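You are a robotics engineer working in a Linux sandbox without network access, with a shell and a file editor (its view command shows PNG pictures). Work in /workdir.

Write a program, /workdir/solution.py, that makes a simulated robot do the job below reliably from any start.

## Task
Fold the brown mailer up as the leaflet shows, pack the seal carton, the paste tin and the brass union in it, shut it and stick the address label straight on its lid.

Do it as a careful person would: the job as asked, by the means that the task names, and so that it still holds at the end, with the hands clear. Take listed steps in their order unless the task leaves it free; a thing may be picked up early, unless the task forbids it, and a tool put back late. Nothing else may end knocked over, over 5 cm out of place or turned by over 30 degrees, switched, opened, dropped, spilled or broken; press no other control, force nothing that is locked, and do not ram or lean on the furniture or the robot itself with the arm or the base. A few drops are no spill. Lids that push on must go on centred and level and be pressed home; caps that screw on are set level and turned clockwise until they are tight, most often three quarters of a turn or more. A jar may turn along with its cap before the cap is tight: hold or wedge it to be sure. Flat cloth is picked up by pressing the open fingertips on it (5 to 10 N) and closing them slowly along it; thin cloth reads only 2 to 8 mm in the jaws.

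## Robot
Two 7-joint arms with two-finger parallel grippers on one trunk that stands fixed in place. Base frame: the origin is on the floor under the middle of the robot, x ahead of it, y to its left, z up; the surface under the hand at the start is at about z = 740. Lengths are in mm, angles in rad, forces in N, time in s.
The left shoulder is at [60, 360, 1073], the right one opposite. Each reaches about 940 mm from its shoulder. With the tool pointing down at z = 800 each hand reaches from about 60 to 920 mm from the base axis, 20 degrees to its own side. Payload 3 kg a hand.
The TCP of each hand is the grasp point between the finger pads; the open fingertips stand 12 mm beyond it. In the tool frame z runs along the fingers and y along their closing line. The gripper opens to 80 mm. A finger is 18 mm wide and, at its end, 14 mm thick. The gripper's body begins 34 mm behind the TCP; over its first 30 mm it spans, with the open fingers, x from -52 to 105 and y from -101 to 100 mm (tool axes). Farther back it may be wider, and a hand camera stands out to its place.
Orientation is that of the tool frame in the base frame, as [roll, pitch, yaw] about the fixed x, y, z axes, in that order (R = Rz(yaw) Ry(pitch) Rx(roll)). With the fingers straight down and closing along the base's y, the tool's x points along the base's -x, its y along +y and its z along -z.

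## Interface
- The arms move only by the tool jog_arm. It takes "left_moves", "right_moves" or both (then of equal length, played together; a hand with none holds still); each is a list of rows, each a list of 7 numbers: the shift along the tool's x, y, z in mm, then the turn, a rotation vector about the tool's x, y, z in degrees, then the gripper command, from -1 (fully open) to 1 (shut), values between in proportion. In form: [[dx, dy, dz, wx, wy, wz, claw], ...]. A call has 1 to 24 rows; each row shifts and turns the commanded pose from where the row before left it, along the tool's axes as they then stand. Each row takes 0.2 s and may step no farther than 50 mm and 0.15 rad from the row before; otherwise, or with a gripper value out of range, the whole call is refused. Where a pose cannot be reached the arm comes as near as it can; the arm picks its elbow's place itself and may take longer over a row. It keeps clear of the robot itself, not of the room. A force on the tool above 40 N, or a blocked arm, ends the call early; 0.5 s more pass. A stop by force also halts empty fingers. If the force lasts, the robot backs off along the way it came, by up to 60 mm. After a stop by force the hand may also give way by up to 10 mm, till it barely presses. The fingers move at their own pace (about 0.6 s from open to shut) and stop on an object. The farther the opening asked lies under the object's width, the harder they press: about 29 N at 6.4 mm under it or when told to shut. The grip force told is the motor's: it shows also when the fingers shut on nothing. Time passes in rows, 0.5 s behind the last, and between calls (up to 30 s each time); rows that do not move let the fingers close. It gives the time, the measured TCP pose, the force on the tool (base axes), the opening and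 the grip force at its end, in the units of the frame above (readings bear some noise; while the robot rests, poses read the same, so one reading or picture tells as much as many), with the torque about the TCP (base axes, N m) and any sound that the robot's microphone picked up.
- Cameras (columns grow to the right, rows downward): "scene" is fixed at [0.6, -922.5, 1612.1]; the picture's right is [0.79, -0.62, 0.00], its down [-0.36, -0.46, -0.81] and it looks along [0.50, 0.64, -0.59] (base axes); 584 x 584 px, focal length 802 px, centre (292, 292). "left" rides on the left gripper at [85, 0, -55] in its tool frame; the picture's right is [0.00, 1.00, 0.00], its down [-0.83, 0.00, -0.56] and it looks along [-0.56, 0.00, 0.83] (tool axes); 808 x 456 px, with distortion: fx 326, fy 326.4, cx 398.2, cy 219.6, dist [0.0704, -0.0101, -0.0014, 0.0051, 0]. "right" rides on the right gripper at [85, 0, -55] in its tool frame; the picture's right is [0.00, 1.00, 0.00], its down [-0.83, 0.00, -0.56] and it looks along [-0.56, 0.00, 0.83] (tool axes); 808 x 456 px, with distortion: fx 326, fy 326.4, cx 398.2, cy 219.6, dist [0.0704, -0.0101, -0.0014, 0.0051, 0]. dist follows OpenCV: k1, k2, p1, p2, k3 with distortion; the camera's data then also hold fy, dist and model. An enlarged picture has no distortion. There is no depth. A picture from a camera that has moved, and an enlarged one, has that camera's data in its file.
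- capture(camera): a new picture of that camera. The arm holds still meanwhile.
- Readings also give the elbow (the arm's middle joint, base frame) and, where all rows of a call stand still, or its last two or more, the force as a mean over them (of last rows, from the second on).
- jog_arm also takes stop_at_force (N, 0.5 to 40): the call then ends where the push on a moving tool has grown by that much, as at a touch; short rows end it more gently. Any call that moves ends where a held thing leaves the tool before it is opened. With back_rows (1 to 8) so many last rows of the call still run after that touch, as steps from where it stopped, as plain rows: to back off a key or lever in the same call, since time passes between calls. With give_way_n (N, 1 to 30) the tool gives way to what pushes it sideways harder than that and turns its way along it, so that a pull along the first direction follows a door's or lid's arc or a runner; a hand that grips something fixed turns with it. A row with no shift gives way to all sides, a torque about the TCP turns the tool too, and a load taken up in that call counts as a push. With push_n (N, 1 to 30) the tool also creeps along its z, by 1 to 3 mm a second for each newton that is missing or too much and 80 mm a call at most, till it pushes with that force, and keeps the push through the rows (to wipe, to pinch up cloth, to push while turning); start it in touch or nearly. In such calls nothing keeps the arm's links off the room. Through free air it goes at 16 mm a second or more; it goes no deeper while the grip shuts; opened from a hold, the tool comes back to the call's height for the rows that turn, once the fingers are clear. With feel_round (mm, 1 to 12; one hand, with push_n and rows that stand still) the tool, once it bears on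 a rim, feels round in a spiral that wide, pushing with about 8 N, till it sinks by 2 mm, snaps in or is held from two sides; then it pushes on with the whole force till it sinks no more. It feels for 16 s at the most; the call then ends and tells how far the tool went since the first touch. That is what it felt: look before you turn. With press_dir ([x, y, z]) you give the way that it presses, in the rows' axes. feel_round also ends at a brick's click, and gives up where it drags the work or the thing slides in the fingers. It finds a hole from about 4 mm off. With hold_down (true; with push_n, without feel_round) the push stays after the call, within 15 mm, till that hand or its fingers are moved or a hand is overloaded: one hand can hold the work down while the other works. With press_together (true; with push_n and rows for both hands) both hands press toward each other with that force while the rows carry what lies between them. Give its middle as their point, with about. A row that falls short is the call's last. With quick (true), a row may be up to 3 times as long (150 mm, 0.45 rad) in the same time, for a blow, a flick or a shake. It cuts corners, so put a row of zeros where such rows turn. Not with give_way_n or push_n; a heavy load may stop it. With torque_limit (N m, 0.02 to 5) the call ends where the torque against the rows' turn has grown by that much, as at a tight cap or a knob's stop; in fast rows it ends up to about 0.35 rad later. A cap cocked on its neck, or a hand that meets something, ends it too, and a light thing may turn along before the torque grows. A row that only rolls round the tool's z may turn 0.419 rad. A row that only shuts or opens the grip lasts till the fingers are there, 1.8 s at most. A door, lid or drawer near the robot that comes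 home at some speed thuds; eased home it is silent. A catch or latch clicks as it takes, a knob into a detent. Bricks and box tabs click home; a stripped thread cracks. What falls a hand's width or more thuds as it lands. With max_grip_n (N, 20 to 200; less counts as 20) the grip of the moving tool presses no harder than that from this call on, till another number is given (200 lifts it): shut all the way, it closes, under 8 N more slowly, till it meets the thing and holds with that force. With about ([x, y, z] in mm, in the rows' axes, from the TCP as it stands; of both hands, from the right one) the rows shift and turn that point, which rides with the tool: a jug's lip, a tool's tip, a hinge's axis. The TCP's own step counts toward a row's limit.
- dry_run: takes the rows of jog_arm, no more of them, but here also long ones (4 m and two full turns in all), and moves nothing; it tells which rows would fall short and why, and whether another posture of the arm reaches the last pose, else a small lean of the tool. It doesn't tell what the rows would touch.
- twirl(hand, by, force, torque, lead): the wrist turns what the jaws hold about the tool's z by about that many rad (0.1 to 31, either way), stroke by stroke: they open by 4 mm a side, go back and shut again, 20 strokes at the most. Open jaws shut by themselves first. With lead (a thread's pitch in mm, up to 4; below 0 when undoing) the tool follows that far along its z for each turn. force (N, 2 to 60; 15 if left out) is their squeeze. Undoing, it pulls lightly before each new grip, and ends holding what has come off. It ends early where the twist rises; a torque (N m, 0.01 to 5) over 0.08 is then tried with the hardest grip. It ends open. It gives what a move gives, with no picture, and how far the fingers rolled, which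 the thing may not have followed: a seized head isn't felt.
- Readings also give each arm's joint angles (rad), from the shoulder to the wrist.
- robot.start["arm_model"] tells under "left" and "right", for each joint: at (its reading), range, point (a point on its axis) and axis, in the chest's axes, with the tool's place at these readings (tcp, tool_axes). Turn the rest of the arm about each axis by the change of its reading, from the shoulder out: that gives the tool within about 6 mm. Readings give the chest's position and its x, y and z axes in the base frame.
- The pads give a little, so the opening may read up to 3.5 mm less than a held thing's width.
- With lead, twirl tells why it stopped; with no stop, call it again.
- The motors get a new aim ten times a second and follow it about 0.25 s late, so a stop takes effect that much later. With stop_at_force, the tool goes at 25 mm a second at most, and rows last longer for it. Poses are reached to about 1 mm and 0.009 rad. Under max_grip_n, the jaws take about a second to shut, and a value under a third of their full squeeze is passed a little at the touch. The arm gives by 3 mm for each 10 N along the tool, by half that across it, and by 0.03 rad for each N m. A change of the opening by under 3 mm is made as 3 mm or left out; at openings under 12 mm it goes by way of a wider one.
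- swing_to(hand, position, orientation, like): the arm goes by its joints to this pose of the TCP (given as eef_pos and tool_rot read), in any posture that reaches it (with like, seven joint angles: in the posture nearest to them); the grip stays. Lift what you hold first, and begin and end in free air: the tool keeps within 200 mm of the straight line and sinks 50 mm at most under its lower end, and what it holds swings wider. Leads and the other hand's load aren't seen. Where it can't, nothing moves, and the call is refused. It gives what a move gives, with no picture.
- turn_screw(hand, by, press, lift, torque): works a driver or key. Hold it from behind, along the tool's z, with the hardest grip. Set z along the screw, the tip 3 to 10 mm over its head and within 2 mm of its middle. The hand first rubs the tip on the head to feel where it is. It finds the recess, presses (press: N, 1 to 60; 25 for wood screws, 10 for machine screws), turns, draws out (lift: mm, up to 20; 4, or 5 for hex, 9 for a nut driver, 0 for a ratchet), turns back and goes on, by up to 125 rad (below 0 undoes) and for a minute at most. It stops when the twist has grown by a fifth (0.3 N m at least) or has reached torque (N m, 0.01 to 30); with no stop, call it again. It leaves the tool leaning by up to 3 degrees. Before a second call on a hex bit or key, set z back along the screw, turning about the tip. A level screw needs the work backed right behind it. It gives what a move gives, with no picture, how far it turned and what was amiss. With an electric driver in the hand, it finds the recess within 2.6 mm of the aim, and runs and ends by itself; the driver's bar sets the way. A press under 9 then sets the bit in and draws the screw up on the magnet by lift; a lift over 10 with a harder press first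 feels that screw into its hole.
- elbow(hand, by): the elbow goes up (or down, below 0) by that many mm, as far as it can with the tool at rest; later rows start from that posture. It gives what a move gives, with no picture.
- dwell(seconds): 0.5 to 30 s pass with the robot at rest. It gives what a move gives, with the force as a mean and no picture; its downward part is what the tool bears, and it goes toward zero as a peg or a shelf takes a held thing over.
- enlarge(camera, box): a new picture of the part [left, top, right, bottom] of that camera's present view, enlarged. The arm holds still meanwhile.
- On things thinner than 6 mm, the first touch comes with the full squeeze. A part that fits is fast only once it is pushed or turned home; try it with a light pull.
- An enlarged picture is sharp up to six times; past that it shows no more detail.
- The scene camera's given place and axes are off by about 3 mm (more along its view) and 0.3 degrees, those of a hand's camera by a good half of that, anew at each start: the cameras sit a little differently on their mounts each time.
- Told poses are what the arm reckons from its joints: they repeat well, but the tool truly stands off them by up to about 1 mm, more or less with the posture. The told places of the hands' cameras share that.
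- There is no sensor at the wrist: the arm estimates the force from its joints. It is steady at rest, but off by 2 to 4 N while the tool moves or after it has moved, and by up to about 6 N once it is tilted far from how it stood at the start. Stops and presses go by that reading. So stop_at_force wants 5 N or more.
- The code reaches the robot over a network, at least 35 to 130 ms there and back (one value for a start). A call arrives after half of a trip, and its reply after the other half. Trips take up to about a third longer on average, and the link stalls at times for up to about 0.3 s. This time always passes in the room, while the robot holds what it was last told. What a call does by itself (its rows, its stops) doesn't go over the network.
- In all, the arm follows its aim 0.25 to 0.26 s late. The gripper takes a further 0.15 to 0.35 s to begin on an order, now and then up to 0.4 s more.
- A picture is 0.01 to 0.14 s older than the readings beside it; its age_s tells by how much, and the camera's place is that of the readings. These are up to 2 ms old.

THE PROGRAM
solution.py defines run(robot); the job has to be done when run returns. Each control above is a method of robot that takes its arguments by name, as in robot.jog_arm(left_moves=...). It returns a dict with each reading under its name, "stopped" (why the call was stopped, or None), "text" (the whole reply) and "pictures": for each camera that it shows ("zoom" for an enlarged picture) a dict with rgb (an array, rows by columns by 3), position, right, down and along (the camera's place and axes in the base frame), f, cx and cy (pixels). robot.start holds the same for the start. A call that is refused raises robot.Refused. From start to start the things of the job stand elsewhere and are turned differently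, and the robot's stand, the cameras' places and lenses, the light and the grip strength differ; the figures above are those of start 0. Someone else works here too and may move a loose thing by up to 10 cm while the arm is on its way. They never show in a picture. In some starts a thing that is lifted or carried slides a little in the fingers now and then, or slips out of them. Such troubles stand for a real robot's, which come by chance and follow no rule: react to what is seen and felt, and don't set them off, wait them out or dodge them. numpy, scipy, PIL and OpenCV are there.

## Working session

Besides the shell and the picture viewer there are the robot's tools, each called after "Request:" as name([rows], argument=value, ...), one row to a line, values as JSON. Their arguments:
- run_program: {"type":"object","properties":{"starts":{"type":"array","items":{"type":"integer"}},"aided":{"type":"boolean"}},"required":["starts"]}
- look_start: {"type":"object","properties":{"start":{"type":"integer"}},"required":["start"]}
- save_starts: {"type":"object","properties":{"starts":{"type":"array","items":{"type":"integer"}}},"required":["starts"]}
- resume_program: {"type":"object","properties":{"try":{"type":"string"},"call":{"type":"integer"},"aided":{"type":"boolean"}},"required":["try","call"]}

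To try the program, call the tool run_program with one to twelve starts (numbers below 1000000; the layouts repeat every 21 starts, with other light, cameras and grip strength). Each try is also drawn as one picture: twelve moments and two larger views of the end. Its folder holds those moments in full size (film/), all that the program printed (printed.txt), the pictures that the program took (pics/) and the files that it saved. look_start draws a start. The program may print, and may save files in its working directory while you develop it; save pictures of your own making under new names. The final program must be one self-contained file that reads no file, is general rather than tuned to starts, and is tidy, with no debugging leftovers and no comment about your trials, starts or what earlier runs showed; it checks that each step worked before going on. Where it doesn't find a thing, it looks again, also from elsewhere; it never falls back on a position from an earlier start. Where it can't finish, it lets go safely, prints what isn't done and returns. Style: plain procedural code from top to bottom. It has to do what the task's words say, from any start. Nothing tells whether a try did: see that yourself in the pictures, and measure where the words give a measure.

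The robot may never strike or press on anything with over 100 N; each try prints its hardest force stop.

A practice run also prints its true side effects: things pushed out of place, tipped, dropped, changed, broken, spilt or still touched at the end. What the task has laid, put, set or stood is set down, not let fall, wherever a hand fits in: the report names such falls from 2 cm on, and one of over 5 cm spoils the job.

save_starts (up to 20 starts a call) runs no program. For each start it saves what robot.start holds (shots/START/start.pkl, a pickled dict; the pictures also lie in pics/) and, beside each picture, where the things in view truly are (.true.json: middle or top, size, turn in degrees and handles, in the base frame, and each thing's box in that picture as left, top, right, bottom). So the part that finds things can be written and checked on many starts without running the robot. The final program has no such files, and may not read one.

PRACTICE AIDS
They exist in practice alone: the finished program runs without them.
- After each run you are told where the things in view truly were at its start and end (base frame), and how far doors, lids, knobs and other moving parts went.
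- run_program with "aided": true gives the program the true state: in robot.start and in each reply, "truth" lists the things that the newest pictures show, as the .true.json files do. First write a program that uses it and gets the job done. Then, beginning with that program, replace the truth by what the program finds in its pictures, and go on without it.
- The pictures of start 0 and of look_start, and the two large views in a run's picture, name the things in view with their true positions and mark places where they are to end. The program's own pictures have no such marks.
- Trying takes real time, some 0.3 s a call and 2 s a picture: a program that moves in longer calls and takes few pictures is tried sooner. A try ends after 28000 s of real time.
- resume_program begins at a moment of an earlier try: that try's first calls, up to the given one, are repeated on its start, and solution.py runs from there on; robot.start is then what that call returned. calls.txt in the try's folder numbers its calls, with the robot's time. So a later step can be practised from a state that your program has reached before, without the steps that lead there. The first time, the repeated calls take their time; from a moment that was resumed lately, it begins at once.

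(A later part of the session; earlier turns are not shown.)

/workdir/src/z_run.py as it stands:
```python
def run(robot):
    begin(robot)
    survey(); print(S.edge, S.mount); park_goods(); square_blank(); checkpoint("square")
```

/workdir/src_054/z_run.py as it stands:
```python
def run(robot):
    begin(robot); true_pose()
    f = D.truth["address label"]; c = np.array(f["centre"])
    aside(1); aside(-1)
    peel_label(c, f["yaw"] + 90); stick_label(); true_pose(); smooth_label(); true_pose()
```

Request:
run_program(starts=[0], aided=true)

```text
start 0: the program crashed; ended at 99 s after 83 calls; force stops 0; side effects: none; picture: runs/057_start0/film.png
truly, at the start (base frame, mm): brown mailer middle [615.0, 38.0, 741.0], turned 151.0 degrees; seal carton middle [514.0, 244.0, 748.0], turned -179.0 degrees; brown mailer inside top [613.0, 34.0, 743.0], turned 151.0 degrees; paste tin middle [788.0, 240.0, 748.0], turned -9.0 degrees; brass union middle [579.0, 282.0, 748.0], turned -79.0 degrees; address label middle [790.0, -362.0, 815.0], turned -81.0 degrees; brown mailer left lid wing middle [625.0, -156.0, 741.0], turned to 0.0 degrees (shut 90.0, open 0.0); brown mailer tuck flap middle [498.0, -173.0, 741.0], turned to -0.0 degrees (shut 90.0, open 0.0); brown mailer lid middle [535.0, -105.0, 741.0], turned to -0.0 degrees (shut 90.0, open 0.0); brown mailer left back ear middle [674.0, -88.0, 741.0], turned to 0.0 degrees (shut 90.0, open 0.0); brown mailer back wall middle [574.0, -34.0, 741.0], turned to -0.0 degrees (shut 90.0, open 0.0); brown mailer left outer wall middle [722.0, -22.0, 741.0], turned to -0.0 degrees (shut 90.0, open 0.0); brown mailer left wall top middle [750.0, -37.0, 741.0], turned to 0.0 degrees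 (shut 90.0, open 0.0); brown mailer right lid wing middle [445.0, -55.0, 741.0], turned to 0.0 degrees (shut 90.0, open 0.0); brown mailer left inner wall middle [778.0, -53.0, 741.0], turned to 0.0 degrees (shut 90.0, open 0.0); label feeder middle [835.0, -355.0, 777.0], turned -81.0 degrees
truly, at the end (base frame, mm): brown mailer middle [580.0, 147.0, 742.0], turned 150.0 degrees; seal carton middle [725.0, 366.0, 748.0], turned -180.0 degrees; brown mailer inside top [578.0, 144.0, 743.0], turned 150.0 degrees; paste tin middle [830.0, 366.0, 749.0], turned -9.0 degrees; address label middle [790.0, -362.0, 815.0], turned -81.0 degrees; brown mailer right outer wall middle [473.0, 208.0, 742.0], turned to 0.0 degrees (shut 90.0, open 0.0); brown mailer right front ear middle [521.0, 274.0, 742.0], turned to 0.0 degrees (shut 90.0, open 0.0); brown mailer front wall middle [620.0, 219.0, 742.0], turned to 0.0 degrees (shut 90.0, open 0.0); brown mailer right wall top middle [445.0, 224.0, 742.0], turned to -0.0 degrees (shut 90.0, open 0.0); brown mailer right back ear middle [441.0, 133.0, 742.0], turned to 0.1 degrees (shut 90.0, open 0.0); brown mailer back wall middle [539.0, 76.0, 742.0], turned to -0.0 degrees (shut 90.0, open 0.0); brown mailer right inner wall middle [418.0, 240.0, 742.0], turned to 0.0 degrees (shut 90.0, open 0.0); brown mailer right lid wing middle [409.0, 56.0, 742.0], turned to 0.0 degrees (shut 90.0, open 0.0); brown mailer lid middle [499.0, 5.0, 742.0], turned to -0.0 degrees (shut 90.0, open 0.0); brown mailer left outer wall middle [686.0, 87.0, 742.0], turned to 0.0 degrees (shut 90.0, open 0.0); brown mailer left front ear middle [718.0, 162.0, 742.0], turned to 0.1 degrees (shut 90.0, open 0.0)
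truly, parts that move: brown mailer left lid wing turns from 90 (shut) to 0 (open) degrees: 0 at the start, 0 to 0 on the way, 0 at the end; brown mailer tuck flap turns from 90 (shut) to 0 (open) degrees: -0 at the start, -0 to -0 on the way, -0 at the end; brown mailer lid turns from 90 (shut) to 0 (open) degrees: -0 at the start, -0 to -0 on the way, -0 at the end; brown mailer left back ear turns from 90 (shut) to 0 (open) degrees: 0 at the start, 0 to 0 on the way, 0 at the end; brown mailer back wall turns from 90 (shut) to 0 (open) degrees: -0 at the start, -0 to -0 on the way, -0 at the end; brown mailer left outer wall turns from 90 (shut) to 0 (open) degrees: -0 at the start, -0 to -0 on the way, 0 at the end; brown mailer left wall top turns from 90 (shut) to 0 (open) degrees: 0 at the start, 0 to 0 on the way, 0 at the end; brown mailer right lid wing turns from 90 (shut) to 0 (open) degrees: 0 at the start, 0 to 0 on the way, 0 at the end
-0.7 -2.6] 0.22 
  blank t=14 [613. -37.  40.] err [  -2.4  -75.2 -111.1] 0.88 
  label t=14 [ 840. -403.   98.] err [ 49.8 -41.2  88.9] 0.00 
  seal carton t=21 [514. 251. 128.] err [ -0.2   7.3 -52.8] 0.50 
  paste tin t=21 [788. 238.   9.] err [ 0.3 -1.5  0. ] 0.44 
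  brass union t=21 [578. 282. 100.] err [-0.8  0.2 -0.7] 0.29 
  blank t=21 [626. -37.  39.] err [  11.1  -74.9 -112.4] 0.79 
  label t=21 [ 790. -363.    8.] err [ 0.2 -1.  -0.6] 0.95 
428.0 {1: array([ 2.2, -0.8,  0. ]), -1: array([1.4, 0.3, 0.2])}
  seal carton t=28 [514. 243.  -0.] err [ 0.5 -0.5 -1. ] 0.91 
  paste tin t=28 [598. 274.  29.] err [-190.2   33.6    0. ] -0.29 
  brass union t=28 [580. 280. 102.] err [ 1.2 -2.1  0.6] 0.54 
  seal carton t=31 [514. 243.  -0.] err [ 0.1 -0.8 -1.1] 0.83 
  paste tin t=31 [793. 236. -77.] err [ 5.2 -3.8 -0. ] 0.88 
  brass union t=31 [580. 280. 100.] err [ 0.8 -1.8 -0.8] 0.80 
  grip t=37 seal carton 40 39.0
  seal carton t=46 [727. 365.   1.] err [ 1.7 -1.2  0.9] 0.90 
  paste tin t=46 [789. 236.  39.] err [ 0.7 -3.6  0. ] 0.87 
  brass union t=46 [578. 280. 100.] err [-0.9 -1.7 -1.5] 0.62 
  grip t=52 brass union 46 45.5
  seal carton t=62 [726. 367.   0.] err [0.6 0.8 0.1] 0.88 
  paste tin t=62 [789. 239.  33.] err [ 0.5 -1.   0. ] 0.87 
  grip t=68 paste tin 49 48.0
  blank t=83 [615.  38. 151.] err [-0.4  0.5 -0.2] 0.95 
  !! right t=99  err [  -0.8   -0.1 -101.4] ['an: row 2 (row 2: the arm would meet the other arm; short by 11.0 mm and 0.0 rad)'] [ 0.8  0.9  0.1  1.4 -0.1  0.8  0.9]
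Traceback (most recent call last):
  File "solution.py", line 1148, in run
    survey(); print(S.edge, S.mount); park_goods(); square_blank(); checkpoint("square")
                                                    ~~~~~~~~~~~~^^
  File "solution.py", line 667, in square_blank
    slide_blank(shift)
    ~~~~~~~~~~~^^^^^^^
  File "solution.py", line 630, in slide_blank
    back_off(1, 120)
    ~~~~~~~~^^^^^^^^
  File "solution.py", line 118, in back_off
    move(s, (p - distance * R[:, 2],), step=20, still=1)
    ~~~~^^^^^^^^^^^^^^^^^^^^^^^^^^^^^^^^^^^^^^^^^^^^^^^^
  File "solution.py", line 93, in move
    raise Stopped(reply["stopped"] or "the %s hand did not reach its pose" % HAND[s])
<run_path>.Stopped: the right hand did not reach its pose
```

```bash
cd /workdir; ls; wc -l src/*; cat build.sh go.sh res.sh
```

```text
build.sh
dev
go.sh
pics
res.sh
runs
shots
solution.py
src
src_054
start0
tmp
  191 src/a_base.py
  167 src/b_see.py
  106 src/c_find.py
  141 src/d_goods.py
   67 src/e_square.py
  233 src/f_fold.py
  118 src/g_shut.py
   67 src/h_label.py
   55 src/y_debug.py
    3 src/z_run.py
 1148 total
cat src/a_base.py $(ls src/[b-x]_*.py) src/y_debug.py src/z_run.py > solution.py; python3 -m pyflakes solution.py 2>/dev/null; python3 -c "import ast;ast.parse(open('solution.py').read())"
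#!/bin/sh
# usage: go.sh 'python statements'  -> dev main
printf 'def run(robot):\n    begin(robot)\n    %s\n' "$1" > src/z_run.py; sh build.sh
#!/bin/sh
# usage: res.sh RUN checkpoint 'statements' -> dev main that resumes
python3 - "$@" <<'P'
import sys,pickle
run,cp,st=sys.argv[1:4];b=open(f'runs/{run}/cp_{cp}.pkl','rb').read()
open('src/z_run.py','w').write('def run(robot):\n    restore(robot, %r)\n    %s\n'%(b,st));print('call',pickle.loads(b)[2])
P
sh build.sh
```

```bash
cd /workdir; cat src/a_base.py src/b_see.py
```

```text
from types import SimpleNamespace

import cv2
import numpy as np
from scipy.optimize import minimize
from scipy.spatial.transform import Rotation as Rot

# Sides are +1 (right) and -1 (left). The mailer's frame has its origin on the table under the middle of
# the bottom panel, x along the long side to the right, y toward the lid and z up.
HAND = {1: "right", -1: "left"}
TIP, THICK, WIDE = 12.3, 14.3, 18.0     # fingertip beyond the TCP, its thickness and its width
NARROW, OPEN = 6.0, 78.0                # jaw openings for pushing with both fingers or with one
HALF = 53.5                             # middle of the bottom to the front and back creases
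X, Y, Z = np.eye(3)
FAR, SIDE = 960.0, 565.0                 # how far ahead and to either side the job's things are sought
SIZE = {"seal carton": (60, 40), "paste tin": (49, 49), "brass union": (46, 20)}

S = SimpleNamespace(robot=None, read={}, aim={}, gap={}, mount={s: np.zeros(3) for s in HAND},
                    table=740.0, edge=520.0, origin=None, axes=None, folds={}, goods={}, label=None)


class Failed(Exception):
    """A step could not be brought to its end."""


class Stopped(Failed):
    """A move ended early."""


def spin(axis, degrees):
    axis = np.asarray(axis, float)
    return Rot.from_rotvec(np.radians(degrees) * axis / np.linalg.norm(axis)).as_matrix()


def unit(degrees):
    return np.array([np.cos(np.radians(degrees)), np.sin(np.radians(degrees))])


def heading(v):
    return float(np.degrees(np.arctan2(v[1], v[0])))


def wrap(degrees, period=360.0):
    return (degrees + period / 2) % period - period / 2


# ---------------------------------------------------------------- moving the arms

def note(reply):
    S.read.update({k: v for k, v in reply.items() if k != "pictures"})
    return reply


def measured(s):
    h = HAND[s]
    return np.array(S.read[h + "_eef_pos"], float), Rot.from_euler("xyz", S.read[h + "_tool_rot"]).as_matrix()


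def force(s):
    return np.array(S.read[HAND[s] + "_wrist_force"], float)


def opening(s):
    return S.read[HAND[s] + "_opening"]


def claw(gap):
    return float(np.clip(1 - gap / 40, -1, 1))


def move(s, *poses, step=45.0, still=0, **options):
    """Take one hand through poses (point, axes, opening); None keeps a part."""
    p, R = S.aim[s]
    rows = []
    for pose in poses:
        q, Q, gap = (tuple(pose) + (None, None))[:3]
        q = p if q is None else np.asarray(q, float)
        Q = R if Q is None else Q
        S.gap[s] = S.gap[s] if gap is None else gap
        w = Rot.from_matrix(R.T @ Q).as_rotvec()
        n = max(1, int(np.ceil(max(np.linalg.norm(q - p) / step, np.linalg.norm(w) / 0.14))))
        for _ in range(n):
            rows.append([*map(float, R.T @ (q - p) / n), *map(float, np.degrees(w) / n), claw(S.gap[s])])
            R = R @ Rot.from_rotvec(w / n).as_matrix()
        p, R = q, Q
    rows += [[0.0] * 6 + [claw(S.gap[s])]] * still
    for i in range(0, len(rows), 24):
        reply = note(S.robot.jog_arm(**{HAND[s] + "_moves": rows[i:i + 24]}, **options))
        if reply["stopped"] or "out of reach" in reply["text"]:
            debug_stop(s, reply, p)
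            for side in (HAND if reply["stopped"] else [s]):
                S.aim[side] = measured(side)
            raise Stopped(reply["stopped"] or "the %s hand did not reach its pose" % HAND[s])
    S.aim[s] = p, R


def jaws(s, gap):
    return move(s, (None, None, gap), still=3)


def wait(seconds):
    note(S.robot.dwell(seconds=seconds))


def press(s, newtons, hold=False):
    """Creep along the fingers till they push with this force; with hold the push stays on."""
    for last in (False, False, True):
        try:
            return move(s, still=6, push_n=newtons, **({"hold_down": True} if hold else {}))
        except Stopped:
            if last:
                raise


def back_off(s, distance=40.0):
    """Draw the hand back along its fingers, and take its aim from where it then stands."""
    p, R = S.aim[s]
    move(s, (p - distance * R[:, 2],), step=20, still=1)
    S.aim[s] = measured(s)


def upright(camera):
    """Fingers straight down, with the hand's camera toward this direction of the base frame."""
    x = np.array([camera[0], camera[1], 0.0]) / np.hypot(camera[0], camera[1])
    return np.column_stack([x, np.cross(-Z, x), -Z])


def tilt_of(R):
    axis = np.cross(-Z, R[:, 2])
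    return axis / max(np.linalg.norm(axis), 1e-9) * np.arccos(np.clip(-R[2, 2], -1, 1))


def travel(s, pose):
    """Go straight to a pose in free air. The wrist turns by way of the outward side, clear of its stop."""
    (p, R), (q, Q) = S.aim[s], pose[:2]
    tilts = [tilt_of(A) for A in (R, Q)]
    turns = [(s * (heading(Rot.from_rotvec(-t).apply(A[:, 0])) - 180) + 75) % 360 - 75
             for t, A in zip(tilts, (R, Q))]
    n = int(abs(turns[1] - turns[0]) // 30) + 1
    way = [(p + (q - p) * u, Rot.from_rotvec(tilts[0] + (tilts[1] - tilts[0]) * u).as_matrix()
            @ upright(unit(180 + s * (turns[0] + (turns[1] - turns[0]) * u))), *pose[2:])
           for u in np.arange(1, n + 1) / n]
    return move(s, *way)


# ---------------------------------------------------------------- poses in the mailer's frame

def place_mailer(x, y, yaw):
    S.origin, S.axes = np.array([x, y, S.table]), spin(Z, yaw)


def at(x, y, z):
    return S.origin + S.axes @ [x, y, z]


def tool(camera, lean=(0, 0)):
    """Tool axes with the camera toward one direction and the hand leaning toward another by so many degrees."""
    R = upright(S.axes @ [*camera, 0])
    if np.hypot(*lean) > 0:
        R = spin(np.cross(Z, S.axes @ [*lean, 0]), np.hypot(*lean)) @ R
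    return R


def tips(point, R, gap, finger=None, depth=0.0):
    """The pose with the middle of the fingertips at a point, or else with the tip of the finger that lies
    toward a given direction there, at some depth behind its pad."""
    p = at(*point) - TIP * R[:, 2]
    if finger is not None:
        p = p - R[:, 1] * np.sign(R[:, 1] @ S.axes @ [*finger, 0]) * (gap / 2 + depth)
    return p, R, gap


def swung(pose, pivot, axis, degrees):
    """A pose turned about an axis of the mailer's frame."""
    T, c = spin(S.axes @ axis, degrees), at(*pivot)
    return (c + T @ (pose[0] - c), T @ pose[1], *pose[2:])


def drawn_back(pose, distance):
    return (pose[0] - distance * pose[1][:, 2], *pose[1:])


def rise(s, height):
    """Bring a hand straight up, if it is lower than this over the table."""
    move(s, (np.append(S.aim[s][0][:2], max(S.aim[s][0][2], S.table + height)),))


def aside(s, R=None, gap=None):
    """Bring a hand to its waiting place beside the mailer and turn it there."""
    rise(s, 130)
    travel(s, (S.origin + [0, -s * 290, 130], S.aim[s][1] if R is None else R, gap))


# ---------------------------------------------------------------- seeing
# A thing is a list of convex pieces. It is found by moving its outline over the pictures till it covers as
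# many pixels of its colour, and as few others, as it can.

def block(x, y, z):
    return np.array([(a, b, c) for a in x for b in y for c in z], float)


def prism(outline, low, high):
    return np.array([(x, y, z) for x, y in outline for z in (low, high)], float)


def placed(pieces, x, y, yaw, z=0.0):
    R = spin(Z, yaw)
    return [piece @ R.T + [x, y, S.table + z] for piece in pieces]


def cover(view, pieces):
    """The pixels of a view that these pieces cover."""
    mask = np.zeros(view.shape, np.uint8)
    for piece in pieces:
        q = (piece - view.position) @ view.lens
        if q[:, 2].max() > 20:
            u = np.clip(q[:, :2] / np.maximum(q[:, 2:], 20) * view.focal + view.centre, -8000, 8000)
            cv2.fillConvexPoly(mask, cv2.convexHull((u * 16).astype(np.int32)), 1, shift=4)
    return mask


def robot_pieces(s):
    """What can hide things from a hand's camera: its own fingers, and the other hand with its forearm."""
    def fingers(side):
        half = opening(side) / 2
        return [prism([(-12, k * (half - 3)), (12, k * (half - 3))], 14, 14).tolist()
                + block((-12, 12), (k * (half - 3), k * (half + 17)), (-8, 14)).tolist()
                + block((-14, 14), (k * half, k * (half + 34)), (-36,)).tolist() for k in (1, -1)]

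    (p, R), (q, Q) = measured(s), measured(-s)
    cube = block(*[(-1, 1)] * 3)
    hand = [block((-56, 25), (-105, 105), (-32, -110)), block((0, 114), (-18, 18), (-45, -110)),
            block((-60, 60), (-60, 60), (-110, -280))]
    forearm = np.vstack([q - 212 * Q[:, 2] + 95 * cube, S.read[HAND[-s] + "_elbow"] + 80 * cube])
    return ([np.array(piece) @ R.T + p for piece in fingers(s)]
            + [np.array(piece) @ Q.T + q for piece in fingers(-s) + hand] + [forearm])


def rate(value, low, high):
    return np.clip(2 * (value - low) / (high - low) - 1, -1, 1).astype(np.float32)


def look(s):
    """A picture from a hand's camera, with each pixel rated from -1 to 1 for the colours of the job."""
    move(s, still=1)
    shot = note(S.robot.capture(camera=HAND[s]))["pictures"][HAND[s]]
    focal = np.array([shot["f"], shot.get("fy", shot["f"])])
    centre = np.array([shot["cx"], shot["cy"]]) - 0.5
    matrix = np.array([[focal[0], 0, centre[0]], [0, focal[1], centre[1]], [0, 0, 1]])
    rgb = np.dstack([shot["rgb"], np.ones(shot["rgb"].shape[:2])]).astype(np.float32)
    rgb = cv2.undistort(rgb, matrix, np.array(shot.get("dist", np.zeros(5)), float))
    view = SimpleNamespace(shape=rgb.shape[:2], focal=focal, centre=centre,
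                           position=shot["position"] + measured(s)[1] @ S.mount[s],
                           lens=np.column_stack([shot["right"], shot["down"], shot["along"]]))
    rows, columns = np.indices(view.shape)
    rays = np.dstack([(columns - centre[0]) / focal[0], (rows - centre[1]) / focal[1], np.ones(view.shape)])
    rays = rays @ view.lens.T
    reach = (view.position[2] - S.table) / np.maximum(-rays[..., 2], 1e-3)
    view.ground = view.position[:2] + rays[..., :2] * reach[..., None]
    view.clear = (rgb[..., 3] > 0.99) & (cover(view, robot_pieces(s)) == 0)
    x, y = view.ground[..., 0], view.ground[..., 1]
    view.known = view.clear & (x > S.edge + 4) & (x < FAR) & (np.abs(y + 45) < SIDE)

    red, green, blue = cv2.GaussianBlur(rgb[..., :3], (0, 0), 0.7).transpose(2, 0, 1) + 6
    warm, gold = np.array([red - green, green - blue]) / np.clip(green / 105, 0.35, 1)
    bare = view.known & (green >= np.percentile(green[view.known], 35))
    bare &= (warm <= np.percentile(warm[bare], 10) + 9)
    warm, gold = warm - np.median(warm[bare]), gold - np.median(gold[bare])
    view.light = np.log(green / np.median(green[bare]))
    card, yellow, glare = rate(warm, 5, 16), rate(gold, 24, 52), rate(view.light, 0.08, 0.2)
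    view.rated = {"card": np.minimum(card, -yellow),
                  "blue": np.maximum(rate(-warm - gold, 15, 55), glare / 2 - 0.5),
                  "yellow": np.maximum(yellow, np.maximum(card, glare) * 0.45 - 0.55),
                  "dark": np.maximum(rate(view.light, -0.8, -1.3),
                                     np.minimum(rate(view.light, -0.1, -0.3), rate(-warm - gold, 6, 20))),
                  "white": rate(view.light, -0.38, -0.02)}
    view.rated["brass"] = view.rated["yellow"]
    view.rated = {colour: rated * view.known for colour, rated in view.rated.items()}
    return view


def score(views, layers):
    return sum(float(np.vdot(view.rated[colour], cover(view, pieces).astype(np.float32)))
               for view in views for colour, pieces in layers)


def match(views, colour, pieces):
    """How much of what these pieces cover has their colour, from -1 to 1."""
    seen = sum(np.count_nonzero(cover(view, pieces) & view.known) for view in views)
    return score(views, [(colour, pieces)]) / (seen + 30)


def fit(views, layers, guesses, steps):
    """The numbers, starting from the best of some guesses, with which a thing's layers match the views best."""
    def misfit(numbers):
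        return -score(views, layers(*numbers))

    best = np.array(min(guesses, key=misfit), float)
    for size in (1.0, -0.4):
        simplex = np.vstack([best, best + size * np.diag(steps)])
        best = minimize(misfit, best, method="Nelder-Mead",
                        options={"initial_simplex": simplex, "xatol": 0.15, "fatol": 5, "maxfev": 70 * len(steps)}).x
    return best


def calibrate(s, view):
    """Measure how far a hand's camera sits off its told place, by where it sees the black finger pads."""
    (p, R), half = measured(s), opening(s) / 2
    view.rated["pad"] = rate(view.light, -0.3, -0.8)
    profile = [(-8.2, -5), (10, -5), (-8.2, 8.7), (10, 8.7), (-3, 12.2), (3, 12.2)]
    pads = [np.array([(x, k * y, z) for x, z in profile for y in (half, half + 8.7)]) for k in (1, -1)]
    S.mount[s] += fit([view], lambda *shift: [("pad", [(pad - shift) @ R.T + p for pad in pads])],
                      [(0, 0, 0)], (2, 2, 2))


def patches(views, colour, height, count):
    """Where the largest patches of a colour lie, taken at some height over the table."""
    found = []
    for view in views:
        mask = cv2.morphologyEx((view.rated[colour] > 0.2).astype(np.uint8), cv2.MORPH_OPEN, np.ones((3, 3)))
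        _, labels, stats, _ = cv2.connectedComponentsWithStats(mask)
        for k in 1 + np.argsort(-stats[1:, cv2.CC_STAT_AREA])[:count]:
            ground = view.ground[labels == k]
            spot = (ground.min(0) + ground.max(0)) / 2
            found.append(spot + (view.position[:2] - spot) * height / (view.position[2] - S.table))
    return found


def mailer(folds):
    """The mailer's panels in its own frame, with its creases at these angles."""
    def both(*half):
        return [*half, *[(-x, y) for x, y in half]]

    panels = [("bottom", None, (0, 1), 0, both((93.3, -HALF), (93.3, HALF))),
              ("front", "bottom", (0, -1), HALF, both((90, -HALF), (90, -112.5))),
              ("back", "bottom", (0, 1), HALF, both((90, HALF), (90, 111.8))),
              ("lid", "back", (0, 1), 111.8, both((82, 111.8), (82, 215.2))),
              ("tuck", "lid", (0, 1), 215.2, both((77, 215.2), (77, 249), (71, 260.5), (59, 266.5)))]
    ear = np.array([(90, 56.5), (90, 109.5), (114, 108), (139.5, 94), (139.5, 58)])
    wing = np.array([(82, 114), (82, 208.5), (131, 191), (131, 157), (115, 135), (105, 124), (95, 117)])
    for s, side in HAND.items():
        def strip(*corners):
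            return [(s * x, k * y) for x, y in corners for k in (1, -1)]

        panels += [(side + " front ear", "front", (s, 0), 90, ear * (s, -1)),
                   (side + " back ear", "back", (s, 0), 90, ear * (s, 1)),
                   (side + " wing", "lid", (s, 0), 82, wing * (s, 1)),
                   (side + " outer", "bottom", (s, 0), 93.3, strip((93.3, 55), (151.2, 55))),
                   (side + " top", side + " outer", (s, 0), 151.2, strip((151.2, 55), (158.1, 55))),
                   (side + " inner", side + " top", (s, 0), 158.1, strip((158.1, 51), (215.5, 48)))]
    frames, pieces = {None: (np.eye(3), np.zeros(3))}, []
    for name, parent, (x, y), distance, outline in panels:
        R, shift = frames[parent]
        T = spin((y, -x, 0), folds[name]) if name in folds else np.eye(3)
        crease = np.array([x * distance, y * distance, 1.5])
        frames[name] = R, shift = R @ T, shift + R @ (crease - T @ crease)
        pieces.append(prism(outline, 0, 3) @ R.T + shift)
    return pieces
```

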